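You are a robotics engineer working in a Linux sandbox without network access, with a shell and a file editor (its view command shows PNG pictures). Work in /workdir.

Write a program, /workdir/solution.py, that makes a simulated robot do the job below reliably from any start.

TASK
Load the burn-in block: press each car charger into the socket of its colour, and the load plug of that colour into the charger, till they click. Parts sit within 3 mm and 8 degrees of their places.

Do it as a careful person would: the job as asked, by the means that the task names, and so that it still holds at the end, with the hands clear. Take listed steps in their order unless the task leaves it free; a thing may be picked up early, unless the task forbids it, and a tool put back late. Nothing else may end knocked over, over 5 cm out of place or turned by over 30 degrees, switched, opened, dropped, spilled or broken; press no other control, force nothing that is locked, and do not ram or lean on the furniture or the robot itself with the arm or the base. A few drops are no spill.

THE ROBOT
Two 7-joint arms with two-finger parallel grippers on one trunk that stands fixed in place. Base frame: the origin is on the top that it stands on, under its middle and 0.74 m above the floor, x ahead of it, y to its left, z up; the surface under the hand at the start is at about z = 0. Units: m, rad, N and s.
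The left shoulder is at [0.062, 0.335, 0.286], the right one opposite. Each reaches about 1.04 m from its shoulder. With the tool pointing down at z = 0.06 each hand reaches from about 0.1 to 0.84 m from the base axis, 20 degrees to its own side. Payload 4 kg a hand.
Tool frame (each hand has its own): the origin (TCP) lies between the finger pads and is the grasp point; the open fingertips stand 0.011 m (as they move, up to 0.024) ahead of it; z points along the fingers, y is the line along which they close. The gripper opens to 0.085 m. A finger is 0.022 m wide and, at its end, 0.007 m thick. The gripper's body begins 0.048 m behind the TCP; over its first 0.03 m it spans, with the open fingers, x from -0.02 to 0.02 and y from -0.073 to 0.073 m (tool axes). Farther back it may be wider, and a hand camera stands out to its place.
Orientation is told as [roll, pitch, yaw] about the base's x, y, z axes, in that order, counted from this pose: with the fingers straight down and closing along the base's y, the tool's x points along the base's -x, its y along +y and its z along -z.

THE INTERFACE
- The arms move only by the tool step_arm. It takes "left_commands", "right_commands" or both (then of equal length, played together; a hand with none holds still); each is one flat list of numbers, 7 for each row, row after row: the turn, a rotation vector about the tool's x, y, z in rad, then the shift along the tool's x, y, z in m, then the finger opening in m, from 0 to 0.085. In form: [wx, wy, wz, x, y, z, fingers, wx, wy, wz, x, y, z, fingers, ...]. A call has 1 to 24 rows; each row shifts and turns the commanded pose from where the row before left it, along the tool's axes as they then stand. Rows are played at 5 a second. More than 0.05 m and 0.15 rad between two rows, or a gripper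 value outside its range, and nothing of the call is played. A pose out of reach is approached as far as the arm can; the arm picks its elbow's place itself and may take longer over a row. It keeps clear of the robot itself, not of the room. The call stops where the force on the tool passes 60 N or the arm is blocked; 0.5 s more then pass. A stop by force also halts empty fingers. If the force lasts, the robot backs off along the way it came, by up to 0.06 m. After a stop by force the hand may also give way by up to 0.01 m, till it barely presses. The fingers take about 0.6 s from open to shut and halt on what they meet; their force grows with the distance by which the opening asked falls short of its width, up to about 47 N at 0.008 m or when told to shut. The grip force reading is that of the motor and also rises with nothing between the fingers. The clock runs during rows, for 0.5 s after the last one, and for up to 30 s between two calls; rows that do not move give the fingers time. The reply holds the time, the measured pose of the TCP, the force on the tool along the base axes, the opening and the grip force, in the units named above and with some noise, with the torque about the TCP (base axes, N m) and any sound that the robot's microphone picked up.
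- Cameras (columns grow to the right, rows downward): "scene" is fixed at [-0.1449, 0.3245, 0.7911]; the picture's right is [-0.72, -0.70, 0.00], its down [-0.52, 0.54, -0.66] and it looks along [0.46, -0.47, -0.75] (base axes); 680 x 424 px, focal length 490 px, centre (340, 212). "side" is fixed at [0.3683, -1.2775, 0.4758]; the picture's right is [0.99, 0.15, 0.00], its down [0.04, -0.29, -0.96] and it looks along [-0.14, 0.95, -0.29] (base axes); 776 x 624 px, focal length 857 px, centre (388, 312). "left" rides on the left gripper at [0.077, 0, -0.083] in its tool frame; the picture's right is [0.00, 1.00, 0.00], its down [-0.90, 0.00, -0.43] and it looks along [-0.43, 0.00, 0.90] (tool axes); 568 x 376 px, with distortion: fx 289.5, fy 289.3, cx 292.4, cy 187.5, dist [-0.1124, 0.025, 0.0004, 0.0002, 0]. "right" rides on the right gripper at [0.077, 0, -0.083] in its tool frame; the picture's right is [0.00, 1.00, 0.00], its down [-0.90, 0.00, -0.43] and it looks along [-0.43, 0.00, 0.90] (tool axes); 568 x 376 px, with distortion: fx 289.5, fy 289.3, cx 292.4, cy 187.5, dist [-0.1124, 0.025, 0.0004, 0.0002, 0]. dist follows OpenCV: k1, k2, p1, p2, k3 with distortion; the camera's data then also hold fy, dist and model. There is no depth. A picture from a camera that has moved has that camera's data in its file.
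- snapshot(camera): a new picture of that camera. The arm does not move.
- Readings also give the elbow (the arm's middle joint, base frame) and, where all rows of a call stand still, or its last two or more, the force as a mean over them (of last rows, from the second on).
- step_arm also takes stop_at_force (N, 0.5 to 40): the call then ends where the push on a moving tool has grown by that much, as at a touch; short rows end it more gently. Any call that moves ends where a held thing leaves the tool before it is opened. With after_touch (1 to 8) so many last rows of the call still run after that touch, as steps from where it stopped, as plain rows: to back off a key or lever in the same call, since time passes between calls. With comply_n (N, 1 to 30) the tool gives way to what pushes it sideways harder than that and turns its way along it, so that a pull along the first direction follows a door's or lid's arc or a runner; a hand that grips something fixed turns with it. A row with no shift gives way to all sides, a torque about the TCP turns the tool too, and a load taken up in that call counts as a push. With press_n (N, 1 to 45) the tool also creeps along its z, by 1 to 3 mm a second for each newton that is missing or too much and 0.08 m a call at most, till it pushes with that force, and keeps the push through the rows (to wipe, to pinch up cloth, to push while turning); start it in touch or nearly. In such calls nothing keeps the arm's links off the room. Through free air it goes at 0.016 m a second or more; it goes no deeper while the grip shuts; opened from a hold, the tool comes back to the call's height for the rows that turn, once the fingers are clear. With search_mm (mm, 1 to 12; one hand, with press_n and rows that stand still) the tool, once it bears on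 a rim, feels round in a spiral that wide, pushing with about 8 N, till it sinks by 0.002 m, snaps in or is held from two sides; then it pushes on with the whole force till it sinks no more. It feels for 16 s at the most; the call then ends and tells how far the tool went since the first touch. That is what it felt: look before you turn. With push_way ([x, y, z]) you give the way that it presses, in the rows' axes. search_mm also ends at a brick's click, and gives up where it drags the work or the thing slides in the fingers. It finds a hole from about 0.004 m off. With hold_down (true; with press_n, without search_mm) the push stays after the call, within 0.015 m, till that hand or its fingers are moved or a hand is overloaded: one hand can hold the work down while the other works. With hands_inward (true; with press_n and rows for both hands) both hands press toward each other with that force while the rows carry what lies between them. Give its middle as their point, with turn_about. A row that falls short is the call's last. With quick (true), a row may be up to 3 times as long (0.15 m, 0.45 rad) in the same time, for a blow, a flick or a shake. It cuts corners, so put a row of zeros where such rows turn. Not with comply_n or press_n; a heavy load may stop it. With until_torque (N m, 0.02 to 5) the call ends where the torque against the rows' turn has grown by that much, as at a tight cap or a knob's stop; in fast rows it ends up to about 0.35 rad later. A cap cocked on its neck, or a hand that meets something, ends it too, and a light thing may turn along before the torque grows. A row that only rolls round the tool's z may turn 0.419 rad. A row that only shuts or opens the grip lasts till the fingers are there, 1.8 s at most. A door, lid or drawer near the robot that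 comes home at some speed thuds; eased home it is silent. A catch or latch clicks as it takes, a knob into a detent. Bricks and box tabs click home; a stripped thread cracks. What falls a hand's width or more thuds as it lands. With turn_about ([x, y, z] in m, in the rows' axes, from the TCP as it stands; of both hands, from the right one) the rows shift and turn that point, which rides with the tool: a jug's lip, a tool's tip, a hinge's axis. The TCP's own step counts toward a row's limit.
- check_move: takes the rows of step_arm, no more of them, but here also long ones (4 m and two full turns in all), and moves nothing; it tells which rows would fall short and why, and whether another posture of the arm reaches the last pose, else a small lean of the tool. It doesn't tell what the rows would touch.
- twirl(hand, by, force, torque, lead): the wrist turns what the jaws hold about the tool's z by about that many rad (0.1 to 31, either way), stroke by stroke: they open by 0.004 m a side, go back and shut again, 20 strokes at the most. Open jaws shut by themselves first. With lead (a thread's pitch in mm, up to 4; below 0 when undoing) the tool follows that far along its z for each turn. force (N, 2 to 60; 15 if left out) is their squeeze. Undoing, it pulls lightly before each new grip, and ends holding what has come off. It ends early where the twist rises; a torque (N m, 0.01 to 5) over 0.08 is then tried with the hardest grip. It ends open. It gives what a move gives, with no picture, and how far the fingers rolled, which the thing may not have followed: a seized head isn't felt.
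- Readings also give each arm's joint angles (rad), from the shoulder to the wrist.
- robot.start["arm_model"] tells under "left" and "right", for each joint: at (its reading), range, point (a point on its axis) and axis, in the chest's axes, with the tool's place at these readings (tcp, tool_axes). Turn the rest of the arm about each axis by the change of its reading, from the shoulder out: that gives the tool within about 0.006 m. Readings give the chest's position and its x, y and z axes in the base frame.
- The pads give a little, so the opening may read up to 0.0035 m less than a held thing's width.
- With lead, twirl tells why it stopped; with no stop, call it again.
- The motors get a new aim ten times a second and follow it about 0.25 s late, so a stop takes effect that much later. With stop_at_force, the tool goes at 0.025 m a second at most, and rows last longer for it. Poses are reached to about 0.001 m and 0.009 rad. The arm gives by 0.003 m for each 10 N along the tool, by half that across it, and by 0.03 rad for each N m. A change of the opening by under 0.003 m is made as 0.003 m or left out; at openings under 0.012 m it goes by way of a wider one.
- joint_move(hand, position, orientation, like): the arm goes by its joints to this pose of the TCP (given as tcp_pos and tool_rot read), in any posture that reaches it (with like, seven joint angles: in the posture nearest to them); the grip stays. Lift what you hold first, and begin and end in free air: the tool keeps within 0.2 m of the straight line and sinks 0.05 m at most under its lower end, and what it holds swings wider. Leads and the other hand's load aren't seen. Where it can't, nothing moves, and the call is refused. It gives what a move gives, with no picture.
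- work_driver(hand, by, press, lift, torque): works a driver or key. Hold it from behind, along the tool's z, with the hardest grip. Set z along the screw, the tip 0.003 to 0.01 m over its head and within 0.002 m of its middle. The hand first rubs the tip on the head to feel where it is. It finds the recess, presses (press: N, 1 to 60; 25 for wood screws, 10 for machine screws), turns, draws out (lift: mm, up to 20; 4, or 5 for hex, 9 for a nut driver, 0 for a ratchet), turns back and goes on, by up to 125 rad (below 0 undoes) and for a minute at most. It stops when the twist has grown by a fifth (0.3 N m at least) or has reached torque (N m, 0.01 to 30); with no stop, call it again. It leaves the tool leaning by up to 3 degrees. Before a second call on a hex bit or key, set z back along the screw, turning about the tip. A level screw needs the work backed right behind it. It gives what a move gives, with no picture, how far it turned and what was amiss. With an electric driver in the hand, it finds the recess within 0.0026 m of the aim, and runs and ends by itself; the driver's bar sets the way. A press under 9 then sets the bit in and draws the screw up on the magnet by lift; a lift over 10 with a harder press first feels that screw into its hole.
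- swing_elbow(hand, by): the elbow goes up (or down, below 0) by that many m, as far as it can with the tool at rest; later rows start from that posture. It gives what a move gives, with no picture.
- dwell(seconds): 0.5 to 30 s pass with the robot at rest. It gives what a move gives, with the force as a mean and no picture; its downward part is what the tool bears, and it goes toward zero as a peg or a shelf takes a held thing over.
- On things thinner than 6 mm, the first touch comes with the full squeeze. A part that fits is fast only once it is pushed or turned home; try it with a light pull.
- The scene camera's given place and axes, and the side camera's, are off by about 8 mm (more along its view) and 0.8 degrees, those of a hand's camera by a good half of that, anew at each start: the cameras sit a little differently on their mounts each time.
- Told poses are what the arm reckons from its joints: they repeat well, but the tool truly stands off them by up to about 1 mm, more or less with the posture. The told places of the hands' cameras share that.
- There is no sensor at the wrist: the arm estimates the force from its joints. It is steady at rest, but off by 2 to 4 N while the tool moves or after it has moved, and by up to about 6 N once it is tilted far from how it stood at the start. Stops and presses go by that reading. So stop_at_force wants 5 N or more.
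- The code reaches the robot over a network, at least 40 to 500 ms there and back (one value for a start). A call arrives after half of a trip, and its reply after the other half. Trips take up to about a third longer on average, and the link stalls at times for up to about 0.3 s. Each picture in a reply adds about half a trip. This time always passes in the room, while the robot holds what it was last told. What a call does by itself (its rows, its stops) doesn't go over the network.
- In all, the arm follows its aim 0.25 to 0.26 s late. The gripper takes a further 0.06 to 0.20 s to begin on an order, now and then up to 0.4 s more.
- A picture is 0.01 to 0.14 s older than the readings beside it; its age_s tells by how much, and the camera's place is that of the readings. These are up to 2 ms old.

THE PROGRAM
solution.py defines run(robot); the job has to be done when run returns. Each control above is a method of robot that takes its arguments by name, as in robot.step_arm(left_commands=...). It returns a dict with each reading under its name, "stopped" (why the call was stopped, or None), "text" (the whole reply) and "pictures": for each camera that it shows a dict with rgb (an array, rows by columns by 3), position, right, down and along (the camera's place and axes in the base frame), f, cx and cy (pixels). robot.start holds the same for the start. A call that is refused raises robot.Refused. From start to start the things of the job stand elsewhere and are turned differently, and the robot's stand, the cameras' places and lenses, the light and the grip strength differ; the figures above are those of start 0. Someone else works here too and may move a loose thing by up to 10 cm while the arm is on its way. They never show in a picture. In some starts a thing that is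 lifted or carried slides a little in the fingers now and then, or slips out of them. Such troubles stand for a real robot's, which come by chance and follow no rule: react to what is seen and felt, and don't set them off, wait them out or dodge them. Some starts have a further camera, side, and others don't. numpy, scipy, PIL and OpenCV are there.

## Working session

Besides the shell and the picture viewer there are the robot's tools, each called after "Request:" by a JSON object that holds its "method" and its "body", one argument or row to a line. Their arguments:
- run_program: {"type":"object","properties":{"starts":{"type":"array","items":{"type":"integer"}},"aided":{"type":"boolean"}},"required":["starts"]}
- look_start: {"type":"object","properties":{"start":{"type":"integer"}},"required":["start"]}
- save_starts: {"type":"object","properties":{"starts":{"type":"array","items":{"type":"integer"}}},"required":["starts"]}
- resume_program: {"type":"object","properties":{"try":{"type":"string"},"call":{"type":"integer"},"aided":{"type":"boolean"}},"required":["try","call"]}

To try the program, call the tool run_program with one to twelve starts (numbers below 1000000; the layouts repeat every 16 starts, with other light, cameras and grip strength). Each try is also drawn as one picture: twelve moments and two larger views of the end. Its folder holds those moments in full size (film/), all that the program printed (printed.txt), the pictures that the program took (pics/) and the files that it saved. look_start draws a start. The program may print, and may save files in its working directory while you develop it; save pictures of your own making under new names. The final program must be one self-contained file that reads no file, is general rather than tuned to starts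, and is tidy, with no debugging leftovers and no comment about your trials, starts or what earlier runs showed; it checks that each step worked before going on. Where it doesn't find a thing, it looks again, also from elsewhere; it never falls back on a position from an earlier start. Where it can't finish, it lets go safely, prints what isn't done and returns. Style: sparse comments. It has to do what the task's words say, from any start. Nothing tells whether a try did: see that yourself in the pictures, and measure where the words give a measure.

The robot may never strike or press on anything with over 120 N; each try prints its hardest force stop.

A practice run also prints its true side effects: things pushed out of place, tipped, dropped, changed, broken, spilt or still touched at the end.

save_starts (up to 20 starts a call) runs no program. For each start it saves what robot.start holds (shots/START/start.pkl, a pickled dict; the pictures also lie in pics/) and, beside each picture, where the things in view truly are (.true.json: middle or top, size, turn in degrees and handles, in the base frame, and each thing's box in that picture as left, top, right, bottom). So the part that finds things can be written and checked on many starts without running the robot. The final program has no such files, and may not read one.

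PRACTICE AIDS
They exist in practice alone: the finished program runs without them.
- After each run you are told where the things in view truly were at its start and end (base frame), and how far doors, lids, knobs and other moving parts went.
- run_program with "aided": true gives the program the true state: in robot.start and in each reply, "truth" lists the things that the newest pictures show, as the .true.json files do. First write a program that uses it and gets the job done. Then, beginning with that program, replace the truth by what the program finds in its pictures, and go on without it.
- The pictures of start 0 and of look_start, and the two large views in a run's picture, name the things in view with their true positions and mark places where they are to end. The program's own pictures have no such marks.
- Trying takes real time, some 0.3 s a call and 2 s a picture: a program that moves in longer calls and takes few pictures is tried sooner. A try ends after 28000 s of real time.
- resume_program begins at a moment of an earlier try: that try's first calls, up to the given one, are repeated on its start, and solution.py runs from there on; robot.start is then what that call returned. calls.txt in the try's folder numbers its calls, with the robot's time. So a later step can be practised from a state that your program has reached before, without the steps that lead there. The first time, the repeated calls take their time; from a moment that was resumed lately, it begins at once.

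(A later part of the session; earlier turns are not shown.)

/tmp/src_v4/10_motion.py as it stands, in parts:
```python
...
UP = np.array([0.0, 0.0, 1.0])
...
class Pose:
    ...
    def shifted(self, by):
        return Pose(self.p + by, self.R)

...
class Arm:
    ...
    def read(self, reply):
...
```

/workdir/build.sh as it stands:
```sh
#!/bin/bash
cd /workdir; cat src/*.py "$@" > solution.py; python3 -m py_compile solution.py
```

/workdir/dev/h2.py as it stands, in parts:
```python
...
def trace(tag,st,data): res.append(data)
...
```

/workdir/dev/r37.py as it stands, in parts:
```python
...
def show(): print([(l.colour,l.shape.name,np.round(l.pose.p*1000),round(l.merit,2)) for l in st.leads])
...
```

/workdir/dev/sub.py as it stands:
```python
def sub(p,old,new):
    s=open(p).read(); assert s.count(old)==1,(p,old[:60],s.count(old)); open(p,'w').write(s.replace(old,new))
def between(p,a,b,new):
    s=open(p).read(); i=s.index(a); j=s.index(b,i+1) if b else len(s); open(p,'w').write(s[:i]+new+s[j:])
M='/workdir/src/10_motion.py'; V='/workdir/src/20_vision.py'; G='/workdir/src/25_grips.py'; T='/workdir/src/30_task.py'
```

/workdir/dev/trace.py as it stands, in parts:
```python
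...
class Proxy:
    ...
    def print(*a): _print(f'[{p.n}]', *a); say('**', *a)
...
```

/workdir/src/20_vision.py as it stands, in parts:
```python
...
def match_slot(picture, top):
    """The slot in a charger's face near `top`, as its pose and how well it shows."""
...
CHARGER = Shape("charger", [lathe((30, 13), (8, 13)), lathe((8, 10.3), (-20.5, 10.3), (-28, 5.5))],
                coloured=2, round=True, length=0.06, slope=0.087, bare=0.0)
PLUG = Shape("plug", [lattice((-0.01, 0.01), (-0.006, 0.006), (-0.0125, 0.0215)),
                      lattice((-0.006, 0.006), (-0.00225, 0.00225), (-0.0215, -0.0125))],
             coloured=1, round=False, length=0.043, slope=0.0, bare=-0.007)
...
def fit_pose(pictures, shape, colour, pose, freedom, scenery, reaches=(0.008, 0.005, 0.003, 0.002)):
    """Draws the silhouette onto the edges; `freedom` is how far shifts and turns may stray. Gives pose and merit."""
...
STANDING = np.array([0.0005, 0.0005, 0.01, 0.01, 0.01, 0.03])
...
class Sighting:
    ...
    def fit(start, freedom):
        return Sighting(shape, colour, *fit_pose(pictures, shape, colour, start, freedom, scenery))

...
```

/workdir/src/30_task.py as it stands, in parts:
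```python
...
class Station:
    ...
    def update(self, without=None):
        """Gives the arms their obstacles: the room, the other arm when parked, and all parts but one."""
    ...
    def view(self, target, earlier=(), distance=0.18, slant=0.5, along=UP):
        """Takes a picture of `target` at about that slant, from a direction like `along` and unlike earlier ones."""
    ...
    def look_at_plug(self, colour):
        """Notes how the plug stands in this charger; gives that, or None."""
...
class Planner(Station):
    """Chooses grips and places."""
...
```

```bash
cd /workdir && python - <<'E'
exec(open('/workdir/dev/sub.py').read())
between(T,'    def look_at_plug(self, colour):','class Planner(Station):','''    def look_at_plug(self, colour):
        """Notes how the plug stands in this charger; gives that, or None."""
        key, home, pictures, covered = (PLUG, colour), self.home(PLUG, colour), [], True
        self.seated[key] = home.shifted(0.005 * UP)
        self.update()
        for _ in range(2):
            pictures.append(self.view(home.p + 0.015 * UP, pictures, distance=0.16, slant=0.8))
            pose, merit = max((fit_pose(pictures, PLUG, colour, home.shifted(z * UP), STANDING, self.scenery)
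                               for z in (0.0, 0.006)), key=lambda fit: fit[1])
            _, bare = match_slot(pictures[-1], self.home(CHARGER, colour)((0, 0, 0.03)))
            trace("plug", self, (pose, merit, home, bare))
            covered &= bare < 0.8
            if merit > max(0.35, bare - 0.28) and -0.005 < pose.p[2] - home.p[2] < 0.011:
                self.seated[key] = pose
                break
        else:
            # Glare can wash out a plug's outline, but the slot under it still doesn't show.
            if covered and key in self.clicked:
                self.seated[key] = home
            else:
                del self.seated[key]
        self.update()
        return self.seated.get(key)


''')
E
cat > dev/light.py <<'E'
import glob,cv2,numpy as np,sys
rows=[]
fs=[(int(f.split('/')[3]),f) for f in glob.glob('/workdir/shots/*/pics/000_right.png')]+[(int(f.split('start')[1].split('/')[0]),f) for f in glob.glob('/workdir/runs/02[014]_start*/pics/000_right.png')]
for s,f in sorted(dict(fs).items()):
    im=cv2.imread(f)[:,:,::-1].astype(np.float32); r,g,b=cv2.split(im)
    mat=(g>r*1.25)&(g>b*1.02)
    fin=np.median(np.vstack([im[340:372,20:110].reshape(-1,3),im[340:372,470:560].reshape(-1,3)]),0)
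    m=np.median(im[mat],0) if mat.sum()>3000 else np.zeros(3)
    gr=im.mean(2); lap=np.abs(cv2.Laplacian(gr,cv2.CV_32F)); grad=np.hypot(cv2.Sobel(gr,cv2.CV_32F,1,0),cv2.Sobel(gr,cv2.CV_32F,0,1))
    rows.append((s,*m,np.median(gr),np.median(lap),np.percentile(lap,99.7)/np.percentile(grad,99.7),(im.min(2)>250).mean()))
R=np.array(rows); ok=R[:,2]>0; print(len(R),ok.sum())
def ext(name,v,k=6):
    o=np.argsort(v); o=o[np.isfinite(v[o])]; f=lambda ix:' '.join(f'{int(R[i,0])}:{v[i]:.2f}' for i in ix)
    print(name,'low',f(o[:k]),'| med',f'{np.nanmedian(v):.2f}','| high',f(o[::-1][:k]))
n=np.where(ok,1,np.nan)
ext('matG',R[:,2]*n); ext('R/G',R[:,1]/(R[:,2]+1e-6)*n); ext('B/G',R[:,3]/(R[:,2]+1e-6)*n); ext('median',R[:,4]); ext('noise',R[:,5]); ext('sharp',R[:,6]); ext('sat',R[:,7])
print(R[R[:,0]==40].round(2))
E
python dev/light.py
```

```text
63 60
matG low 61:84.00 12:85.00 54:90.00 6:91.00 24:95.00 15:95.00 | med 113.00 | high 40:199.00 46:189.00 3:173.00 14:160.00 20:148.00 30:140.00
R/G low 54:0.56 14:0.57 22:0.60 61:0.61 34:0.61 11:0.62 | med 0.66 | high 57:0.71 16:0.71 35:0.71 3:0.71 23:0.70 59:0.70
B/G low 35:0.88 62:0.90 59:0.90 53:0.91 41:0.91 23:0.91 | med 0.95 | high 39:0.98 11:0.98 54:0.98 51:0.98 61:0.98 34:0.97
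median low 12:74.33 62:74.67 61:78.67 32:80.33 18:81.67 6:82.67 | med 96.00 | high 40:179.67 46:128.33 25:122.67 20:122.00 14:121.67 9:120.33
noise low 40:1.67 36:1.67 53:1.67 1:2.00 35:2.00 14:2.00 | med 3.00 | high 62:5.33 56:5.33 47:5.00 25:5.00 9:5.00 24:5.00
sharp low 51:0.11 18:0.11 17:0.12 3:0.13 26:0.13 9:0.13 | med 0.18 | high 52:0.29 5:0.28 58:0.27 46:0.27 61:0.27 28:0.26
sat low 6:0.00 7:0.00 10:0.00 15:0.00 12:0.00 13:0.00 | med 0.00 | high 40:0.15 46:0.04 3:0.02 14:0.01 20:0.01 42:0.01
[[4.0000e+01 1.2700e+02 1.9900e+02 1.9300e+02 1.7967e+02 1.6700e+00
  1.5000e-01 1.5000e-01]]
```

Request:
{"method": "save_starts", "body": {
  "starts": [1000,1001,1002,1003,1004,1005,1006,1007,1008,1009,1010,1011,1012,1013,1014,1015,1016,1017,1018,1019]
}}

```text
shots/1000: start.pkl, pics/000_scene.true.json, pics/000_right.true.json, pics/000_left.true.json, pics/000_side.true.json
shots/1001: start.pkl, pics/000_scene.true.json, pics/000_right.true.json, pics/000_left.true.json, pics/000_side.true.json
shots/1002: start.pkl, pics/000_scene.true.json, pics/000_right.true.json, pics/000_left.true.json, pics/000_side.true.json
shots/1003: start.pkl, pics/000_scene.true.json, pics/000_right.true.json, pics/000_left.true.json, pics/000_side.true.json
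shots/1004: start.pkl, pics/000_scene.true.json, pics/000_right.true.json, pics/000_left.true.json, pics/000_side.true.json
shots/1005: start.pkl, pics/000_scene.true.json, pics/000_right.true.json, pics/000_left.true.json, pics/000_side.true.json
shots/1006: start.pkl, pics/000_scene.true.json, pics/000_right.true.json, pics/000_left.true.json, pics/000_side.true.json
shots/1007: start.pkl, pics/000_scene.true.json, pics/000_right.true.json, pics/000_left.true.json, pics/000_side.true.json
shots/1008: start.pkl, pics/000_scene.true.json, pics/000_right.true.json, pics/000_left.true.json, pics/000_side.true.json
shots/1009: start.pkl, pics/000_scene.true.json, pics/000_right.true.json, pics/000_left.true.json, pics/000_side.true.json
shots/1010: start.pkl, pics/000_scene.true.json, pics/000_right.true.json, pics/000_left.true.json, pics/000_side.true.json
shots/1011: start.pkl, pics/000_scene.true.json, pics/000_right.true.json, pics/000_left.true.json, pics/000_side.true.json
shots/1012: start.pkl, pics/000_scene.true.json, pics/000_right.true.json, pics/000_left.true.json, pics/000_side.true.json
shots/1013: start.pkl, pics/000_scene.true.json, pics/000_right.true.json, pics/000_left.true.json, pics/000_side.true.json
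shots/1014: start.pkl, pics/000_scene.true.json, pics/000_right.true.json, pics/000_left.true.json, pics/000_side.true.json
shots/1015: start.pkl, pics/000_scene.true.json, pics/000_right.true.json, pics/000_left.true.json, pics/000_side.true.json
shots/1016: start.pkl, pics/000_scene.true.json, pics/000_right.true.json, pics/000_left.true.json, pics/000_side.true.json
shots/1017: start.pkl, pics/000_scene.true.json, pics/000_right.true.json, pics/000_left.true.json, pics/000_side.true.json
shots/1018: start.pkl, pics/000_scene.true.json, pics/000_right.true.json, pics/000_left.true.json, pics/000_side.true.json
shots/1019: start.pkl, pics/000_scene.true.json, pics/000_right.true.json, pics/000_left.true.json, pics/000_side.true.json
```

Request:
{"method": "save_starts", "body": {
  "starts": [1020,1021,1022,1023,1024,1025,1026,1027,1028,1029,1030,1031,1032,1033,1034,1035,1036,1037,1038,1039]
}}

```text
shots/1020: start.pkl, pics/000_scene.true.json, pics/000_right.true.json, pics/000_left.true.json, pics/000_side.true.json
shots/1021: start.pkl, pics/000_scene.true.json, pics/000_right.true.json, pics/000_left.true.json, pics/000_side.true.json
shots/1022: start.pkl, pics/000_scene.true.json, pics/000_right.true.json, pics/000_left.true.json, pics/000_side.true.json
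shots/1023: start.pkl, pics/000_scene.true.json, pics/000_right.true.json, pics/000_left.true.json, pics/000_side.true.json
shots/1024: start.pkl, pics/000_scene.true.json, pics/000_right.true.json, pics/000_left.true.json, pics/000_side.true.json
shots/1025: start.pkl, pics/000_scene.true.json, pics/000_right.true.json, pics/000_left.true.json, pics/000_side.true.json
shots/1026: start.pkl, pics/000_scene.true.json, pics/000_right.true.json, pics/000_left.true.json, pics/000_side.true.json
shots/1027: start.pkl, pics/000_scene.true.json, pics/000_right.true.json, pics/000_left.true.json, pics/000_side.true.json
shots/1028: start.pkl, pics/000_scene.true.json, pics/000_right.true.json, pics/000_left.true.json, pics/000_side.true.json
shots/1029: start.pkl, pics/000_scene.true.json, pics/000_right.true.json, pics/000_left.true.json, pics/000_side.true.json
shots/1030: start.pkl, pics/000_scene.true.json, pics/000_right.true.json, pics/000_left.true.json, pics/000_side.true.json
shots/1031: start.pkl, pics/000_scene.true.json, pics/000_right.true.json, pics/000_left.true.json, pics/000_side.true.json
shots/1032: start.pkl, pics/000_scene.true.json, pics/000_right.true.json, pics/000_left.true.json, pics/000_side.true.json
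shots/1033: start.pkl, pics/000_scene.true.json, pics/000_right.true.json, pics/000_left.true.json, pics/000_side.true.json
shots/1034: start.pkl, pics/000_scene.true.json, pics/000_right.true.json, pics/000_left.true.json, pics/000_side.true.json
shots/1035: start.pkl, pics/000_scene.true.json, pics/000_right.true.json, pics/000_left.true.json, pics/000_side.true.json
shots/1036: start.pkl, pics/000_scene.true.json, pics/000_right.true.json, pics/000_left.true.json, pics/000_side.true.json
shots/1037: start.pkl, pics/000_scene.true.json, pics/000_right.true.json, pics/000_left.true.json, pics/000_side.true.json
shots/1038: start.pkl, pics/000_scene.true.json, pics/000_right.true.json, pics/000_left.true.json, pics/000_side.true.json
shots/1039: start.pkl, pics/000_scene.true.json, pics/000_right.true.json, pics/000_left.true.json, pics/000_side.true.json
```

Request:
{"method": "save_starts", "body": {
  "starts": [1040,1041,1042,1043,1044,1045,1046,1047,1048,1049,1050,1051,1052,1053,1054,1055,1056,1057,1058,1059]
}}

```text
shots/1040: start.pkl, pics/000_scene.true.json, pics/000_right.true.json, pics/000_left.true.json, pics/000_side.true.json
shots/1041: start.pkl, pics/000_scene.true.json, pics/000_right.true.json, pics/000_left.true.json, pics/000_side.true.json
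shots/1042: start.pkl, pics/000_scene.true.json, pics/000_right.true.json, pics/000_left.true.json, pics/000_side.true.json
shots/1043: start.pkl, pics/000_scene.true.json, pics/000_right.true.json, pics/000_left.true.json, pics/000_side.true.json
shots/1044: start.pkl, pics/000_scene.true.json, pics/000_right.true.json, pics/000_left.true.json, pics/000_side.true.json
shots/1045: start.pkl, pics/000_scene.true.json, pics/000_right.true.json, pics/000_left.true.json, pics/000_side.true.json
shots/1046: start.pkl, pics/000_scene.true.json, pics/000_right.true.json, pics/000_left.true.json, pics/000_side.true.json
shots/1047: start.pkl, pics/000_scene.true.json, pics/000_right.true.json, pics/000_left.true.json, pics/000_side.true.json
shots/1048: start.pkl, pics/000_scene.true.json, pics/000_right.true.json, pics/000_left.true.json, pics/000_side.true.json
shots/1049: start.pkl, pics/000_scene.true.json, pics/000_right.true.json, pics/000_left.true.json, pics/000_side.true.json
shots/1050: start.pkl, pics/000_scene.true.json, pics/000_right.true.json, pics/000_left.true.json, pics/000_side.true.json
shots/1051: start.pkl, pics/000_scene.true.json, pics/000_right.true.json, pics/000_left.true.json, pics/000_side.true.json
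shots/1052: start.pkl, pics/000_scene.true.json, pics/000_right.true.json, pics/000_left.true.json, pics/000_side.true.json
shots/1053: start.pkl, pics/000_scene.true.json, pics/000_right.true.json, pics/000_left.true.json, pics/000_side.true.json
shots/1054: start.pkl, pics/000_scene.true.json, pics/000_right.true.json, pics/000_left.true.json, pics/000_side.true.json
shots/1055: start.pkl, pics/000_scene.true.json, pics/000_right.true.json, pics/000_left.true.json, pics/000_side.true.json
shots/1056: start.pkl, pics/000_scene.true.json, pics/000_right.true.json, pics/000_left.true.json, pics/000_side.true.json
shots/1057: start.pkl, pics/000_scene.true.json, pics/000_right.true.json, pics/000_left.true.json, pics/000_side.true.json
shots/1058: start.pkl, pics/000_scene.true.json, pics/000_right.true.json, pics/000_left.true.json, pics/000_side.true.json
shots/1059: start.pkl, pics/000_scene.true.json, pics/000_right.true.json, pics/000_left.true.json, pics/000_side.true.json
```

```bash
cd /workdir && python dev/light.py; ./build.sh dev/trace.py
```

```text
123 118
matG low 61:84.00 12:85.00 1052:89.00 54:90.00 1007:91.00 6:91.00 | med 114.00 | high 40:199.00 46:189.00 3:173.00 1003:165.00 14:160.00 1022:152.00
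R/G low 54:0.56 14:0.57 1057:0.60 22:0.60 61:0.61 1034:0.61 | med 0.66 | high 1023:0.73 1015:0.72 1043:0.72 1009:0.71 1013:0.71 57:0.71
B/G low 1023:0.85 35:0.88 62:0.90 1015:0.90 1007:0.90 59:0.90 | med 0.95 | high 1038:0.98 39:0.98 1008:0.98 11:0.98 1042:0.98 54:0.98
median low 12:74.33 62:74.67 61:78.67 1028:80.00 1036:80.33 32:80.33 | med 96.00 | high 40:179.67 1003:137.67 46:128.33 25:122.67 20:122.00 14:121.67
noise low 40:1.67 1033:1.67 1006:1.67 36:1.67 53:1.67 1022:1.67 | med 3.00 | high 1042:5.67 56:5.33 62:5.33 1005:5.33 1058:5.33 1051:5.33
sharp low 1033:0.11 1022:0.11 1011:0.11 1028:0.11 51:0.11 1035:0.11 | med 0.18 | high 1047:0.30 1032:0.29 52:0.29 1002:0.29 1034:0.29 5:0.28
sat low 6:0.00 7:0.00 10:0.00 15:0.00 12:0.00 13:0.00 | med 0.00 | high 40:0.15 46:0.04 1021:0.03 1003:0.02 3:0.02 1027:0.01
[[4.0000e+01 1.2700e+02 1.9900e+02 1.9300e+02 1.7967e+02 1.6700e+00
  1.5000e-01 1.5000e-01]]
```

Request:
{"method": "run_program", "body": {
  "starts": [40,46,61,62,1023,54,1033,1022,1003,1028,37,1013],
  "aided": true
}}

```text
start 40: the program ran to its end; ended at 1145 s after 541 calls; force stops 0; side effects: none; picture: runs/029_start40/film.png
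truly, at the start (base frame, m): car charger middle [0.423, 0.03, 0.024], turned -47.0 degrees; load plug middle [0.243, -0.319, 0.018], turned -4.0 degrees; car charger middle [0.292, 0.172, 0.024], turned -180.0 degrees; load plug middle [0.382, -0.155, 0.018], turned 10.0 degrees; car charger middle [0.208, 0.014, 0.024], turned 58.0 degrees; load plug middle [0.311, -0.279, 0.018], turned -87.0 degrees; car charger middle [0.414, 0.122, 0.024], turned 77.0 degrees; load plug middle [0.206, -0.229, 0.018], turned 66.0 degrees; orange-sealed box middle [0.422, 0.333, 0.067], turned -90.0 degrees; blue-sealed box middle [0.364, 0.335, 0.067], turned -90.0 degrees; red-sealed box middle [0.306, 0.333, 0.067], turned -90.0 degrees; ribbed foam stand middle [0.335, 0.335, 0.017], turned -90.0 degrees; green-sealed box middle [0.248, 0.335, 0.067], turned -90.0 degrees; burn-in leaflet middle [0.641, -0.121, 0.133], turned -91.0 degrees; burn-in block middle [0.285, -0.13, 0.038], turned -90.0 degrees; burn-in pallet middle [0.36, -0.13, 0.019], turned -90.0 degrees
truly, at the end (base frame, m): car charger middle [0.285, -0.04, 0.055], turned -90.0 degrees; load plug middle [0.285, -0.039, 0.098], turned -90.0 degrees; car charger middle [0.285, -0.1, 0.055], turned 86.0 degrees; load plug middle [0.285, -0.099, 0.098], turned -93.0 degrees; car charger middle [0.285, -0.16, 0.055], turned -90.0 degrees; load plug middle [0.285, -0.159, 0.098], turned -90.0 degrees; car charger middle [0.285, -0.219, 0.055], turned 90.0 degrees; load plug middle [0.285, -0.219, 0.098], turned -90.0 degrees; export carton left bottom flap middle [0.25, 0.765, 0.008], turned to 0.0 degrees (shut 90.0, open 0.0); export carton back bottom flap middle [0.246, 0.585, 0.011], turned to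 0.0 degrees (shut 90.0, open 0.0); export carton left wall middle [0.36, 0.765, 0.008], turned to 2.0 degrees (shut 90.0, open 0.0); export carton back wall middle [0.36, 0.585, 0.011], turned to 178.0 degrees (shut 90.0, open 0.0); export carton right wall middle [0.36, 0.555, 0.004], turned to 2.0 degrees (shut 90.0, open 0.0); export carton left top flap middle [0.47, 0.765, 0.008], turned to 0.0 degrees (shut 90.0, open 0.0); red tape gun middle [0.369, 0.967, 0.029], turned 5.0 degrees; export carton front top flap middle [0.474, 0.735, 0.002], turned to 0.0 degrees (shut 90.0, open 0.0)
truly, parts that move: export carton back wall turns from 90 (shut) to 0 (open) degrees: 178 at the start, 178 to 178 on the way, 178 at the end; export carton right wall turns from 90 (shut) to 0 (open) degrees: 2 at the start, 2 to 2 on the way, 2 at the end; export carton back top flap turns from 90 (shut) to 0 (open) degrees: 0 at the start, 0 to 0 on the way, 0 at the end; export carton right top flap turns from 90 (shut) to 0 (open) degrees: -0 at the start, -0 to -0 on the way, -0 at the end; export carton left wall turns from 90 (shut) to 0 (open) degrees: 2 at the start, 2 to 2 on the way, 2 at the end; export carton left top flap turns from 90 (shut) to 0 (open) degrees: 0 at the start, 0 to 0 on the way, 0 at the end; export carton left bottom flap turns from 90 (shut) to 0 (open) degrees: 0 at the start, 0 to 0 on the way, 0 at the end; export carton front top flap turns from 90 (shut) to 0 (open) degrees: 0 at the start, 0 to 0 on the way, 0 at the end
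[281] Retrying the red plug: it is not in its place
[396] Retrying the blue plug: it was not found
[541] end t=1144

start 46: the program ran to its end; ended at 865 s after 504 calls; force stops 0; side effects: none; picture: runs/029_start46/film.png
truly, at the start (base frame, m): car charger middle [0.418, -0.101, 0.024], turned -165.0 degrees; load plug middle [0.301, -0.458, 0.018], turned 77.0 degrees; car charger middle [0.08, -0.083, 0.012], turned -48.0 degrees; load plug middle [0.448, -0.31, 0.018], turned -25.0 degrees; car charger middle [0.164, -0.251, 0.012], turned 170.0 degrees; load plug middle [0.388, -0.478, 0.018], turned 161.0 degrees; car charger middle [0.368, 0.067, 0.024], turned -175.0 degrees; load plug middle [0.174, -0.515, 0.006], turned -102.0 degrees; burn-in leaflet middle [0.643, -0.159, 0.133], turned -92.0 degrees; orange-sealed box middle [0.422, 0.233, 0.067], turned -90.0 degrees; burn-in pallet middle [0.36, -0.23, 0.019], turned -90.0 degrees; blue-sealed box middle [0.364, 0.235, 0.067], turned -90.0 degrees; burn-in block middle [0.285, -0.23, 0.038], turned -90.0 degrees; red-sealed box middle [0.306, 0.233, 0.067], turned -90.0 degrees; ribbed foam stand middle [0.335, 0.235, 0.017], turned -90.0 degrees
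truly, at the end (base frame, m): car charger middle [0.285, -0.14, 0.055], turned -88.0 degrees; load plug middle [0.285, -0.14, 0.098], turned -89.0 degrees; car charger middle [0.285, -0.2, 0.055], turned -90.0 degrees; load plug middle [0.285, -0.199, 0.098], turned -90.0 degrees; car charger middle [0.285, -0.26, 0.055], turned 89.0 degrees; load plug middle [0.285, -0.26, 0.098], turned -91.0 degrees; car charger middle [0.285, -0.32, 0.056], turned 90.0 degrees; load plug middle [0.285, -0.32, 0.098], turned -90.0 degrees; export carton left wall middle [0.36, 0.665, 0.008], turned to 2.0 degrees (shut 90.0, open 0.0); red tape gun middle [0.368, 0.867, 0.029], turned 5.0 degrees; export carton back wall middle [0.36, 0.485, 0.011], turned to 178.0 degrees (shut 90.0, open 0.0); export carton left top flap middle [0.47, 0.665, 0.008], turned to 0.0 degrees (shut 90.0, open 0.0)
truly, parts that move: export carton back top flap turns from 90 (shut) to 0 (open) degrees: 0 at the start, 0 to 0 on the way, 0 at the end; export carton left wall turns from 90 (shut) to 0 (open) degrees: 2 at the start, 2 to 2 on the way, 2 at the end; export carton left top flap turns from 90 (shut) to 0 (open) degrees: 0 at the start, 0 to 0 on the way, 0 at the end; export carton left bottom flap turns from 90 (shut) to 0 (open) degrees: 0 at the start, 0 to 0 on the way, 0 at the end; export carton front bottom flap turns from 90 (shut) to 0 (open) degrees: 0 at the start, 0 to 0 on the way, 0 at the end; export carton back bottom flap turns from 90 (shut) to 0 (open) degrees: 0 at the start, 0 to 0 on the way, 0 at the end; export carton back wall turns from 90 (shut) to 0 (open) degrees: 178 at the start, 178 to 178 on the way, 178 at the end
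[232] Retrying the yellow charger: it did not enter its socket
[359] [359] STOP joint_move stopped (right hand): the held thing left the tool; the commanded pose is now the measured one
[359] Retrying the blue plug: stopped (right hand): the held thing left the tool; the commanded pose is now the measured one
[424] Retrying the yellow plug: the grip missed
[445] [445] STOP joint_move stopped (right hand): the held thing left the tool; the commanded pose is now the measured one
[445] Retrying the yellow plug: stopped (right hand): the held thing left the tool; the commanded pose is now the measured one
[502] end t=865

start 61: the program ran to its end; ended at 933 s after 556 calls; force stops 0; side effects: none; picture: runs/029_start61/film.png
truly, at the start (base frame, m): car charger middle [0.399, 0.053, 0.024], turned 93.0 degrees; load plug middle [0.218, -0.335, 0.018], turned -107.0 degrees; car charger middle [0.126, -0.19, 0.012], turned 17.0 degrees; load plug middle [0.424, -0.208, 0.018], turned 87.0 degrees; car charger middle [0.306, 0.027, 0.024], turned 6.0 degrees; load plug middle [0.403, -0.404, 0.018], turned -115.0 degrees; car charger middle [0.413, 0.12, 0.024], turned -84.0 degrees; load plug middle [0.26, -0.359, 0.018], turned 80.0 degrees; burn-in block middle [0.285, -0.13, 0.038], turned -90.0 degrees; burn-in leaflet middle [0.634, -0.104, 0.133], turned -90.0 degrees; burn-in pallet middle [0.36, -0.13, 0.019], turned -90.0 degrees; blue-sealed box middle [0.364, 0.335, 0.067], turned -90.0 degrees; orange-sealed box middle [0.422, 0.333, 0.067], turned -90.0 degrees; red-sealed box middle [0.306, 0.333, 0.067], turned -90.0 degrees; green-sealed box middle [0.248, 0.335, 0.067], turned -90.0 degrees; ribbed foam stand middle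 [0.335, 0.335, 0.017], turned -90.0 degrees
truly, at the end (base frame, m): car charger middle [0.285, -0.04, 0.055], turned 91.0 degrees; load plug middle [0.285, -0.04, 0.098], turned -89.0 degrees; car charger middle [0.285, -0.1, 0.055], turned 91.0 degrees; load plug middle [0.285, -0.1, 0.098], turned -90.0 degrees; car charger middle [0.285, -0.16, 0.055], turned 92.0 degrees; load plug middle [0.285, -0.16, 0.098], turned 91.0 degrees; car charger middle [0.285, -0.22, 0.055], turned -92.0 degrees; load plug middle [0.285, -0.22, 0.098], turned -91.0 degrees; export carton left bottom flap middle [0.25, 0.765, 0.008], turned to 0.0 degrees (shut 90.0, open 0.0); export carton back bottom flap middle [0.246, 0.585, 0.011], turned to 0.0 degrees (shut 90.0, open 0.0); export carton right bottom flap middle [0.25, 0.555, 0.004], turned to -0.0 degrees (shut 90.0, open 0.0); export carton left wall middle [0.36, 0.765, 0.008], turned to 2.0 degrees (shut 90.0, open 0.0); export carton back wall middle [0.36, 0.585, 0.011], turned to 178.0 degrees (shut 90.0, open 0.0); export carton right wall middle [0.36, 0.555, 0.004], turned to 2.0 degrees (shut 90.0, open 0.0); export carton left top flap middle [0.47, 0.765, 0.008], turned to 0.0 degrees (shut 90.0, open 0.0)
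truly, parts that move: export carton right wall turns from 90 (shut) to 0 (open) degrees: 2 at the start, 2 to 2 on the way, 2 at the end; export carton back top flap turns from 90 (shut) to 0 (open) degrees: 0 at the start, 0 to 0 on the way, 0 at the end; export carton back wall turns from 90 (shut) to 0 (open) degrees: 178 at the start, 178 to 178 on the way, 178 at the end; export carton left bottom flap turns from 90 (shut) to 0 (open) degrees: 0 at the start, 0 to 0 on the way, 0 at the end; export carton front bottom flap turns from 90 (shut) to 0 (open) degrees: 0 at the start, 0 to 0 on the way, 0 at the end; export carton back bottom flap turns from 90 (shut) to 0 (open) degrees: 0 at the start, 0 to 0 on the way, 0 at the end; export carton right bottom flap turns from 90 (shut) to 0 (open) degrees: -0 at the start, -0 to -0 on the way, -0 at the end; export carton left wall turns from 90 (shut) to 0 (open) degrees: 2 at the start, 2 to 2 on the way, 2 at the end
[93] Retrying the white charger: it slipped in the fingers
[94] [94] STOP step_arm stopped in row 1 (right hand): the held thing left the tool; the commanded pose is now the measured one
[185] Retrying the blue charger: it did not enter its socket
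[403] [403] STOP joint_move stopped (right hand): the held thing left the tool; the commanded pose is now the measured one
[403] Retrying the blue plug: stopped (right hand): the held thing left the tool; the commanded pose is now the measured one
[426] [426] STOP joint_move stopped (right hand): the held thing left the tool; the commanded pose is now the measured one
[426] Retrying the blue plug: stopped (right hand): the held thing left the tool; the commanded pose is now the measured one
[446] Retrying the blue plug: the grip missed
[555] end t=933

start 62: the program ran to its end; ended at 857 s after 440 calls; force stops 0; side effects: none; picture: runs/029_start62/film.png
truly, at the start (base frame, m): car charger middle [0.418, -0.101, 0.024], turned -165.0 degrees; load plug middle [0.301, -0.458, 0.018], turned 77.0 degrees; car charger middle [0.08, -0.083, 0.012], turned -48.0 degrees; load plug middle [0.448, -0.31, 0.018], turned -25.0 degrees; car charger middle [0.164, -0.251, 0.012], turned 170.0 degrees; load plug middle [0.388, -0.478, 0.018], turned 161.0 degrees; car charger middle [0.368, 0.067, 0.024], turned -175.0 degrees; load plug middle [0.174, -0.515, 0.006], turned -102.0 degrees; burn-in leaflet middle [0.643, -0.159, 0.133], turned -92.0 degrees; burn-in block middle [0.285, -0.23, 0.038], turned -90.0 degrees; burn-in pallet middle [0.36, -0.23, 0.019], turned -90.0 degrees; orange-sealed box middle [0.422, 0.233, 0.067], turned -90.0 degrees; blue-sealed box middle [0.364, 0.235, 0.067], turned -90.0 degrees; red-sealed box middle [0.306, 0.233, 0.067], turned -90.0 degrees
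truly, at the end (base frame, m): car charger middle [0.285, -0.14, 0.055], turned 91.0 degrees; load plug middle [0.285, -0.14, 0.098], turned -90.0 degrees; car charger middle [0.285, -0.2, 0.055], turned -92.0 degrees; load plug middle [0.285, -0.2, 0.098], turned -90.0 degrees; car charger middle [0.285, -0.26, 0.055], turned 90.0 degrees; load plug middle [0.285, -0.26, 0.098], turned -90.0 degrees; car charger middle [0.285, -0.32, 0.055], turned 90.0 degrees; load plug middle [0.285, -0.32, 0.098], turned -89.0 degrees; export carton left bottom flap middle [0.25, 0.665, 0.008], turned to 0.0 degrees (shut 90.0, open 0.0); export carton front bottom flap middle [0.246, 0.635, 0.002], turned to 0.0 degrees (shut 90.0, open 0.0); export carton left wall middle [0.36, 0.665, 0.008], turned to 2.0 degrees (shut 90.0, open 0.0); export carton back bottom flap middle [0.246, 0.485, 0.011], turned to 0.0 degrees (shut 90.0, open 0.0); red tape gun middle [0.368, 0.867, 0.029], turned 5.0 degrees; export carton right bottom flap middle [0.25, 0.455, 0.004], turned to -0.0 degrees (shut 90.0, open 0.0); export carton back wall middle [0.36, 0.485, 0.011], turned to 178.0 degrees (shut 90.0, open 0.0); export carton right wall middle [0.36, 0.455, 0.004], turned to 2.0 degrees (shut 90.0, open 0.0)
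truly, parts that move: export carton right wall turns from 90 (shut) to 0 (open) degrees: 2 at the start, 2 to 2 on the way, 2 at the end; export carton back wall turns from 90 (shut) to 0 (open) degrees: 178 at the start, 178 to 178 on the way, 178 at the end; export carton right top flap turns from 90 (shut) to 0 (open) degrees: -0 at the start, -0 to -0 on the way, -0 at the end; export carton left bottom flap turns from 90 (shut) to 0 (open) degrees: 0 at the start, 0 to 0 on the way, 0 at the end; export carton front bottom flap turns from 90 (shut) to 0 (open) degrees: 0 at the start, 0 to 0 on the way, 0 at the end; export carton left wall turns from 90 (shut) to 0 (open) degrees: 2 at the start, 2 to 2 on the way, 2 at the end; export carton back bottom flap turns from 90 (shut) to 0 (open) degrees: 0 at the start, 0 to 0 on the way, 0 at the end; export carton right bottom flap turns from 90 (shut) to 0 (open) degrees: -0 at the start, -0 to -0 on the way, -0 at the end
[437] end t=857

start 1023: the program ran to its end; ended at 831 s after 457 calls; force stops 0; side effects: none; picture: runs/029_start1023/film.png
truly, at the start (base frame, m): car charger middle [0.327, 0.038, 0.024], turned -34.0 degrees; load plug middle [0.272, -0.353, 0.018], turned 113.0 degrees; car charger middle [0.172, -0.062, 0.012], turned 171.0 degrees; load plug middle [0.435, -0.01, 0.018], turned 31.0 degrees; car charger middle [0.208, 0.059, 0.024], turned -55.0 degrees; load plug middle [0.376, -0.353, 0.018], turned -156.0 degrees; car charger middle [0.454, 0.13, 0.024], turned 55.0 degrees; load plug middle [0.218, -0.15, 0.02], turned -88.0 degrees; orange-sealed box middle [0.422, 0.333, 0.067], turned -90.0 degrees; blue-sealed box middle [0.364, 0.335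, 0.067], turned -90.0 degrees; red-sealed box middle [0.306, 0.333, 0.067], turned -90.0 degrees; burn-in leaflet middle [0.638, -0.118, 0.133], turned -89.0 degrees; burn-in block middle [0.285, -0.13, 0.038], turned -90.0 degrees; burn-in pallet middle [0.36, -0.13, 0.019], turned -90.0 degrees; green-sealed box middle [0.248, 0.335, 0.067], turned -90.0 degrees; ribbed foam stand middle [0.335, 0.335, 0.017], turned -90.0 degrees
truly, at the end (base frame, m): car charger middle [0.285, -0.04, 0.055], turned -90.0 degrees; load plug middle [0.285, -0.04, 0.098], turned -90.0 degrees; car charger middle [0.286, -0.1, 0.055], turned 90.0 degrees; load plug middle [0.286, -0.1, 0.098], turned -90.0 degrees; car charger middle [0.286, -0.16, 0.055], turned -91.0 degrees; load plug middle [0.286, -0.16, 0.098], turned -90.0 degrees; car charger middle [0.286, -0.22, 0.055], turned 92.0 degrees; load plug middle [0.286, -0.22, 0.098], turned -89.0 degrees; export carton left bottom flap middle [0.25, 0.765, 0.008], turned to 0.0 degrees (shut 90.0, open 0.0); export carton back bottom flap middle [0.246, 0.585, 0.011], turned to 0.0 degrees (shut 90.0, open 0.0); export carton right bottom flap middle [0.25, 0.555, 0.004], turned to -0.0 degrees (shut 90.0, open 0.0); export carton left wall middle [0.36, 0.765, 0.008], turned to 2.0 degrees (shut 90.0, open 0.0); export carton back wall middle [0.36, 0.585, 0.011], turned to 178.0 degrees (shut 90.0, open 0.0); export carton right wall middle [0.36, 0.555, 0.004], turned to 2.0 degrees (shut 90.0, open 0.0); export carton left top flap middle [0.47, 0.765, 0.008], turned to 0.0 degrees (shut 90.0, open 0.0); red tape gun middle [0.368, 0.967, 0.029], turned 5.0 degrees
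truly, parts that move: export carton back wall turns from 90 (shut) to 0 (open) degrees: 178 at the start, 178 to 178 on the way, 178 at the end; export carton right wall turns from 90 (shut) to 0 (open) degrees: 2 at the start, 2 to 2 on the way, 2 at the end; export carton right top flap turns from 90 (shut) to 0 (open) degrees: -0 at the start, -0 to -0 on the way, -0 at the end; export carton back top flap turns from 90 (shut) to 0 (open) degrees: 0 at the start, 0 to 0 on the way, 0 at the end; export carton left bottom flap turns from 90 (shut) to 0 (open) degrees: 0 at the start, 0 to 0 on the way, 0 at the end; export carton back bottom flap turns from 90 (shut) to 0 (open) degrees: 0 at the start, 0 to 0 on the way, 0 at the end; export carton right bottom flap turns from 90 (shut) to 0 (open) degrees: -0 at the start, -0 to -0 on the way, -0 at the end; export carton left wall turns from 90 (shut) to 0 (open) degrees: 2 at the start, 2 to 2 on the way, 2 at the end
[457] end t=831

start 54: the program ran to its end; ended at 883 s after 430 calls; force stops 0; side effects: none; picture: runs/029_start54/film.png
truly, at the start (base frame, m): car charger middle [0.393, 0.037, 0.024], turned -89.0 degrees; load plug middle [0.197, -0.15, 0.018], turned 71.0 degrees; car charger middle [0.221, 0.149, 0.024], turned 132.0 degrees; load plug middle [0.366, -0.048, 0.018], turned -87.0 degrees; car charger middle [0.269, 0.13, 0.042], turned 79.0 degrees; load plug middle [0.363, -0.357, 0.018], turned -121.0 degrees; car charger middle [0.386, 0.154, 0.024], turned -134.0 degrees; load plug middle [0.193, -0.116, 0.016], turned -55.0 degrees; burn-in leaflet middle [0.634, -0.098, 0.133], turned -90.0 degrees; orange-sealed box middle [0.422, 0.333, 0.067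], turned -90.0 degrees; blue-sealed box middle [0.364, 0.335, 0.067], turned -90.0 degrees; burn-in pallet middle [0.36, -0.13, 0.019], turned -90.0 degrees; burn-in block middle [0.285, -0.13, 0.038], turned -90.0 degrees; red-sealed box middle [0.306, 0.333, 0.067], turned -90.0 degrees; ribbed foam stand middle [0.335, 0.335, 0.017], turned -90.0 degrees; export carton right top flap middle [0.47, 0.555, 0.004], turned to -0.0 degrees (shut 90.0, open 0.0)
truly, at the end (base frame, m): car charger middle [0.285, -0.04, 0.055], turned 91.0 degrees; load plug middle [0.285, -0.04, 0.098], turned -89.0 degrees; car charger middle [0.285, -0.1, 0.055], turned 89.0 degrees; load plug middle [0.285, -0.1, 0.098], turned -90.0 degrees; car charger middle [0.285, -0.16, 0.055], turned 90.0 degrees; load plug middle [0.285, -0.16, 0.098], turned -90.0 degrees; car charger middle [0.285, -0.22, 0.055], turned -89.0 degrees; load plug middle [0.286, -0.22, 0.098], turned -89.0 degrees; export carton left bottom flap middle [0.25, 0.765, 0.008], turned to 0.0 degrees (shut 90.0, open 0.0); export carton front bottom flap middle [0.246, 0.735, 0.002], turned to 0.0 degrees (shut 90.0, open 0.0); export carton back bottom flap middle [0.246, 0.585, 0.011], turned to 0.0 degrees (shut 90.0, open 0.0); export carton left wall middle [0.36, 0.765, 0.008], turned to 2.0 degrees (shut 90.0, open 0.0); export carton back wall middle [0.36, 0.585, 0.011], turned to 178.0 degrees (shut 90.0, open 0.0); export carton right wall middle [0.36, 0.555, 0.004], turned to 2.0 degrees (shut 90.0, open 0.0); export carton left top flap middle [0.47, 0.765, 0.008], turned to 0.0 degrees (shut 90.0, open 0.0); red tape gun middle [0.369, 0.967, 0.029], turned 5.0 degrees
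truly, parts that move: export carton right top flap turns from 90 (shut) to 0 (open) degrees: -0 at the start, -0 to -0 on the way, -0 at the end; export carton left bottom flap turns from 90 (shut) to 0 (open) degrees: 0 at the start, 0 to 0 on the way, 0 at the end; export carton front bottom flap turns from 90 (shut) to 0 (open) degrees: 0 at the start, 0 to 0 on the way, 0 at the end; export carton back bottom flap turns from 90 (shut) to 0 (open) degrees: 0 at the start, 0 to 0 on the way, 0 at the end; export carton left wall turns from 90 (shut) to 0 (open) degrees: 2 at the start, 2 to 2 on the way, 2 at the end; export carton back wall turns from 90 (shut) to 0 (open) degrees: 178 at the start, 178 to 178 on the way, 178 at the end; export carton right wall turns from 90 (shut) to 0 (open) degrees: 2 at the start, 2 to 2 on the way, 2 at the end; export carton left top flap turns from 90 (shut) to 0 (open) degrees: 0 at the start, 0 to 0 on the way, 0 at the end
[429] end t=882

start 1033: the program ran to its end; ended at 742 s after 396 calls; force stops 0; side effects: none; picture: runs/029_start1033/film.png
truly, at the start (base frame, m): car charger middle [0.399, -0.354, 0.024], turned -109.0 degrees; load plug middle [0.229, -0.468, 0.018], turned -117.0 degrees; car charger middle [0.062, -0.139, 0.012], turned -32.0 degrees; load plug middle [0.353, -0.281, 0.018], turned 141.0 degrees; car charger middle [0.135, -0.399, 0.012], turned 74.0 degrees; load plug middle [0.374, -0.507, 0.018], turned 51.0 degrees; car charger middle [0.439, -0.002, 0.024], turned 164.0 degrees; load plug middle [0.176, -0.542, 0.006], turned 80.0 degrees; orange-sealed box middle [0.422, 0.183, 0.067], turned -90.0 degrees; burn-in leaflet middle [0.646, -0.295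, 0.133], turned -90.0 degrees; blue-sealed box middle [0.364, 0.185, 0.067], turned -90.0 degrees; red-sealed box middle [0.306, 0.183, 0.067], turned -90.0 degrees; burn-in block middle [0.285, -0.28, 0.038], turned -90.0 degrees; burn-in pallet middle [0.36, -0.28, 0.019], turned -90.0 degrees
truly, at the end (base frame, m): car charger middle [0.285, -0.19, 0.056], turned 90.0 degrees; load plug middle [0.285, -0.19, 0.098], turned -90.0 degrees; car charger middle [0.285, -0.25, 0.055], turned -89.0 degrees; load plug middle [0.285, -0.25, 0.098], turned -89.0 degrees; car charger middle [0.285, -0.31, 0.055], turned 90.0 degrees; load plug middle [0.285, -0.31, 0.098], turned -90.0 degrees; car charger middle [0.285, -0.37, 0.056], turned -90.0 degrees; load plug middle [0.286, -0.37, 0.099], turned -90.0 degrees; export carton left bottom flap middle [0.25, 0.615, 0.008], turned to 0.0 degrees (shut 90.0, open 0.0); export carton front bottom flap middle [0.246, 0.585, 0.002], turned to 0.0 degrees (shut 90.0, open 0.0); export carton left wall middle [0.36, 0.615, 0.008], turned to 2.0 degrees (shut 90.0, open 0.0); red tape gun middle [0.369, 0.817, 0.029], turned 5.0 degrees; export carton back bottom flap middle [0.246, 0.435, 0.011], turned to 0.0 degrees (shut 90.0, open 0.0)
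truly, parts that move: export carton right wall turns from 90 (shut) to 0 (open) degrees: 2 at the start, 2 to 2 on the way, 2 at the end; export carton right top flap turns from 90 (shut) to 0 (open) degrees: -0 at the start, -0 to -0 on the way, -0 at the end; export carton back wall turns from 90 (shut) to 0 (open) degrees: 178 at the start, 178 to 178 on the way, 178 at the end; export carton back top flap turns from 90 (shut) to 0 (open) degrees: 0 at the start, 0 to 0 on the way, 0 at the end; export carton left wall turns from 90 (shut) to 0 (open) degrees: 2 at the start, 2 to 2 on the way, 2 at the end; export carton back bottom flap turns from 90 (shut) to 0 (open) degrees: 0 at the start, 0 to 0 on the way, 0 at the end; export carton front bottom flap turns from 90 (shut) to 0 (open) degrees: 0 at the start, 0 to 0 on the way, 0 at the end; export carton left bottom flap turns from 90 (shut) to 0 (open) degrees: 0 at the start, 0 to 0 on the way, 0 at the end
[392] end t=742

start 1022: the program ran to its end; ended at 870 s after 433 calls; force stops 0; side effects: none; picture: runs/029_start1022/film.png
truly, at the start (base frame, m): car charger middle [0.418, -0.101, 0.024], turned -165.0 degrees; load plug middle [0.3, -0.458, 0.018], turned 77.0 degrees; car charger middle [0.08, -0.083, 0.012], turned -48.0 degrees; load plug middle [0.448, -0.31, 0.018], turned -26.0 degrees; car charger middle [0.164, -0.251, 0.012], turned 170.0 degrees; load plug middle [0.388, -0.478, 0.018], turned 161.0 degrees; car charger middle [0.368, 0.067, 0.024], turned -175.0 degrees; load plug middle [0.173, -0.515, 0.006], turned -102.0 degrees; burn-in leaflet middle [0.643, -0.159, 0.133], turned -92.0 degrees; orange-sealed box middle [0.422, 0.233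, 0.067], turned -90.0 degrees; blue-sealed box middle [0.364, 0.235, 0.067], turned -90.0 degrees; red-sealed box middle [0.306, 0.233, 0.067], turned -90.0 degrees; burn-in block middle [0.285, -0.23, 0.038], turned -90.0 degrees; burn-in pallet middle [0.36, -0.23, 0.019], turned -90.0 degrees; ribbed foam stand middle [0.335, 0.235, 0.017], turned -90.0 degrees; green-sealed box middle [0.248, 0.235, 0.067], turned -90.0 degrees
truly, at the end (base frame, m): car charger middle [0.285, -0.14, 0.055], turned -90.0 degrees; load plug middle [0.286, -0.14, 0.099], turned -90.0 degrees; car charger middle [0.285, -0.2, 0.055], turned -90.0 degrees; load plug middle [0.285, -0.2, 0.098], turned -90.0 degrees; car charger middle [0.285, -0.26, 0.055], turned 91.0 degrees; load plug middle [0.286, -0.26, 0.098], turned -90.0 degrees; car charger middle [0.285, -0.32, 0.055], turned 91.0 degrees; load plug middle [0.286, -0.32, 0.098], turned -90.0 degrees; export carton left bottom flap middle [0.25, 0.665, 0.008], turned to 0.0 degrees (shut 90.0, open 0.0); export carton front bottom flap middle [0.246, 0.635, 0.002], turned to 0.0 degrees (shut 90.0, open 0.0); export carton back bottom flap middle [0.246, 0.485, 0.011], turned to 0.0 degrees (shut 90.0, open 0.0); red tape gun middle [0.369, 0.867, 0.029], turned 5.0 degrees
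truly, parts that move: export carton right top flap turns from 90 (shut) to 0 (open) degrees: -0 at the start, -0 to -0 on the way, -0 at the end; export carton back top flap turns from 90 (shut) to 0 (open) degrees: 0 at the start, 0 to 0 on the way, 0 at the end; export carton back bottom flap turns from 90 (shut) to 0 (open) degrees: 0 at the start, 0 to 0 on the way, 0 at the end; export carton front bottom flap turns from 90 (shut) to 0 (open) degrees: 0 at the start, 0 to 0 on the way, 0 at the end; export carton left bottom flap turns from 90 (shut) to 0 (open) degrees: 0 at the start, 0 to 0 on the way, 0 at the end; export carton left wall turns from 90 (shut) to 0 (open) degrees: 2 at the start, 2 to 2 on the way, 2 at the end
[272] [272] STOP step_arm stopped in row 5 (right hand): the held thing left the tool; the commanded pose is now the measured one
[272] Retrying the red plug: it slipped in the fingers
[345] [345] STOP step_arm stopped in row 4 (right hand): the held thing left the tool; the commanded pose is now the measured one
[345] Retrying the blue plug: it slipped in the fingers
[431] end t=870

start 1003: the program ran to its end; ended at 787 s after 448 calls; force stops 0; side effects: none; picture: runs/029_start1003/film.png
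truly, at the start (base frame, m): car charger middle [0.426, 0.073, 0.024], turned 140.0 degrees; load plug middle [0.201, -0.374, 0.018], turned 23.0 degrees; car charger middle [0.174, 0.093, 0.012], turned 179.0 degrees; load plug middle [0.324, -0.283, 0.021], turned 6.0 degrees; car charger middle [0.131, -0.204, 0.012], turned 30.0 degrees; load plug middle [0.314, -0.453, 0.012], turned -169.0 degrees; car charger middle [0.371, 0.227, 0.012], turned 74.0 degrees; load plug middle [0.215, -0.304, 0.018], turned -164.0 degrees; orange-sealed box middle [0.422, 0.333, 0.067], turned -90.0 degrees; burn-in leaflet middle [0.64, -0.154, 0.133], turned -91.0 degrees; blue-sealed box middle [0.364, 0.335, 0.067], turned -90.0 degrees; red-sealed box middle [0.306, 0.333, 0.067], turned -90.0 degrees; green-sealed box middle [0.248, 0.335, 0.067], turned -90.0 degrees; ribbed foam stand middle [0.335, 0.335, 0.017], turned -90.0 degrees; burn-in pallet middle [0.36, -0.13, 0.019], turned -90.0 degrees; burn-in block middle [0.285, -0.13, 0.038], turned -90.0 degrees
truly, at the end (base frame, m): car charger middle [0.285, -0.04, 0.055], turned -90.0 degrees; load plug middle [0.285, -0.04, 0.098], turned -90.0 degrees; car charger middle [0.285, -0.1, 0.055], turned 90.0 degrees; load plug middle [0.285, -0.099, 0.098], turned -90.0 degrees; car charger middle [0.285, -0.16, 0.055], turned -89.0 degrees; load plug middle [0.285, -0.159, 0.098], turned -89.0 degrees; car charger middle [0.285, -0.22, 0.055], turned -89.0 degrees; load plug middle [0.286, -0.219, 0.098], turned -90.0 degrees; export carton left bottom flap middle [0.25, 0.765, 0.008], turned to 0.0 degrees (shut 90.0, open 0.0); export carton back bottom flap middle [0.246, 0.585, 0.011], turned to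 0.0 degrees (shut 90.0, open 0.0); export carton left wall middle [0.36, 0.765, 0.008], turned to 2.0 degrees (shut 90.0, open 0.0); export carton back wall middle [0.36, 0.585, 0.011], turned to 178.0 degrees (shut 90.0, open 0.0); export carton right wall middle [0.36, 0.555, 0.004], turned to 2.0 degrees (shut 90.0, open 0.0); export carton left top flap middle [0.47, 0.765, 0.008], turned to 0.0 degrees (shut 90.0, open 0.0); red tape gun middle [0.368, 0.967, 0.029], turned 5.0 degrees
truly, parts that move: export carton back wall turns from 90 (shut) to 0 (open) degrees: 178 at the start, 178 to 178 on the way, 178 at the end; export carton right wall turns from 90 (shut) to 0 (open) degrees: 2 at the start, 2 to 2 on the way, 2 at the end; export carton right top flap turns from 90 (shut) to 0 (open) degrees: -0 at the start, -0 to -0 on the way, -0 at the end; export carton back top flap turns from 90 (shut) to 0 (open) degrees: 0 at the start, 0 to 0 on the way, 0 at the end; export carton left bottom flap turns from 90 (shut) to 0 (open) degrees: 0 at the start, 0 to 0 on the way, 0 at the end; export carton back bottom flap turns from 90 (shut) to 0 (open) degrees: 0 at the start, 0 to 0 on the way, 0 at the end; export carton left wall turns from 90 (shut) to 0 (open) degrees: 2 at the start, 2 to 2 on the way, 2 at the end; export carton left top flap turns from 90 (shut) to 0 (open) degrees: 0 at the start, 0 to 0 on the way, 0 at the end
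[354] Retrying the blue plug: the grip missed
[448] end t=787

start 1028: the program ran to its end; ended at 706 s after 424 calls; force stops 0; side effects: none; picture: runs/029_start1028/film.png
truly, at the start (base frame, m): car charger middle [0.398, -0.088, 0.024], turned -38.0 degrees; load plug middle [0.251, -0.377, 0.018], turned -13.0 degrees; car charger middle [0.163, -0.091, 0.024], turned 152.0 degrees; load plug middle [0.384, -0.218, 0.018], turned 63.0 degrees; car charger middle [0.104, 0.083, 0.012], turned 139.0 degrees; load plug middle [0.37, -0.423, 0.018], turned -11.0 degrees; car charger middle [0.359, 0.081, 0.024], turned 111.0 degrees; load plug middle [0.123, -0.113, 0.006], turned -10.0 degrees; burn-in leaflet middle [0.588, -0.153, 0.133], turned -89.0 degrees; orange-sealed box middle [0.372, 0.283, 0.067], turned -90.0 degrees; blue-sealed box middle [0.314, 0.285, 0.067], turned -90.0 degrees; red-sealed box middle [0.256, 0.283, 0.067], turned -90.0 degrees; green-sealed box middle [0.198, 0.285, 0.067], turned -90.0 degrees; ribbed foam stand middle [0.285, 0.285, 0.017], turned -90.0 degrees; burn-in pallet middle [0.31, -0.18, 0.019], turned -90.0 degrees; burn-in block middle [0.235, -0.18, 0.038], turned -90.0 degrees
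truly, at the end (base frame, m): car charger middle [0.235, -0.09, 0.055], turned -90.0 degrees; load plug middle [0.235, -0.09, 0.098], turned -90.0 degrees; car charger middle [0.235, -0.15, 0.055], turned 89.0 degrees; load plug middle [0.235, -0.15, 0.098], turned -90.0 degrees; car charger middle [0.235, -0.21, 0.055], turned -90.0 degrees; load plug middle [0.235, -0.21, 0.098], turned -90.0 degrees; car charger middle [0.235, -0.27, 0.055], turned 90.0 degrees; load plug middle [0.235, -0.27, 0.098], turned -89.0 degrees; export carton left bottom flap middle [0.2, 0.715, 0.008], turned to 0.0 degrees (shut 90.0, open 0.0); export carton left wall middle [0.31, 0.715, 0.008], turned to 2.0 degrees (shut 90.0, open 0.0); export carton back bottom flap middle [0.196, 0.535, 0.011], turned to 0.0 degrees (shut 90.0, open 0.0); export carton right bottom flap middle [0.2, 0.505, 0.004], turned to -0.0 degrees (shut 90.0, open 0.0); export carton back wall middle [0.31, 0.535, 0.011], turned to 178.0 degrees (shut 90.0, open 0.0); red tape gun middle [0.318, 0.917, 0.029], turned 5.0 degrees; export carton right wall middle [0.31, 0.505, 0.004], turned to 2.0 degrees (shut 90.0, open 0.0); export carton left top flap middle [0.42, 0.715, 0.008], turned to 0.0 degrees (shut 90.0, open 0.0)
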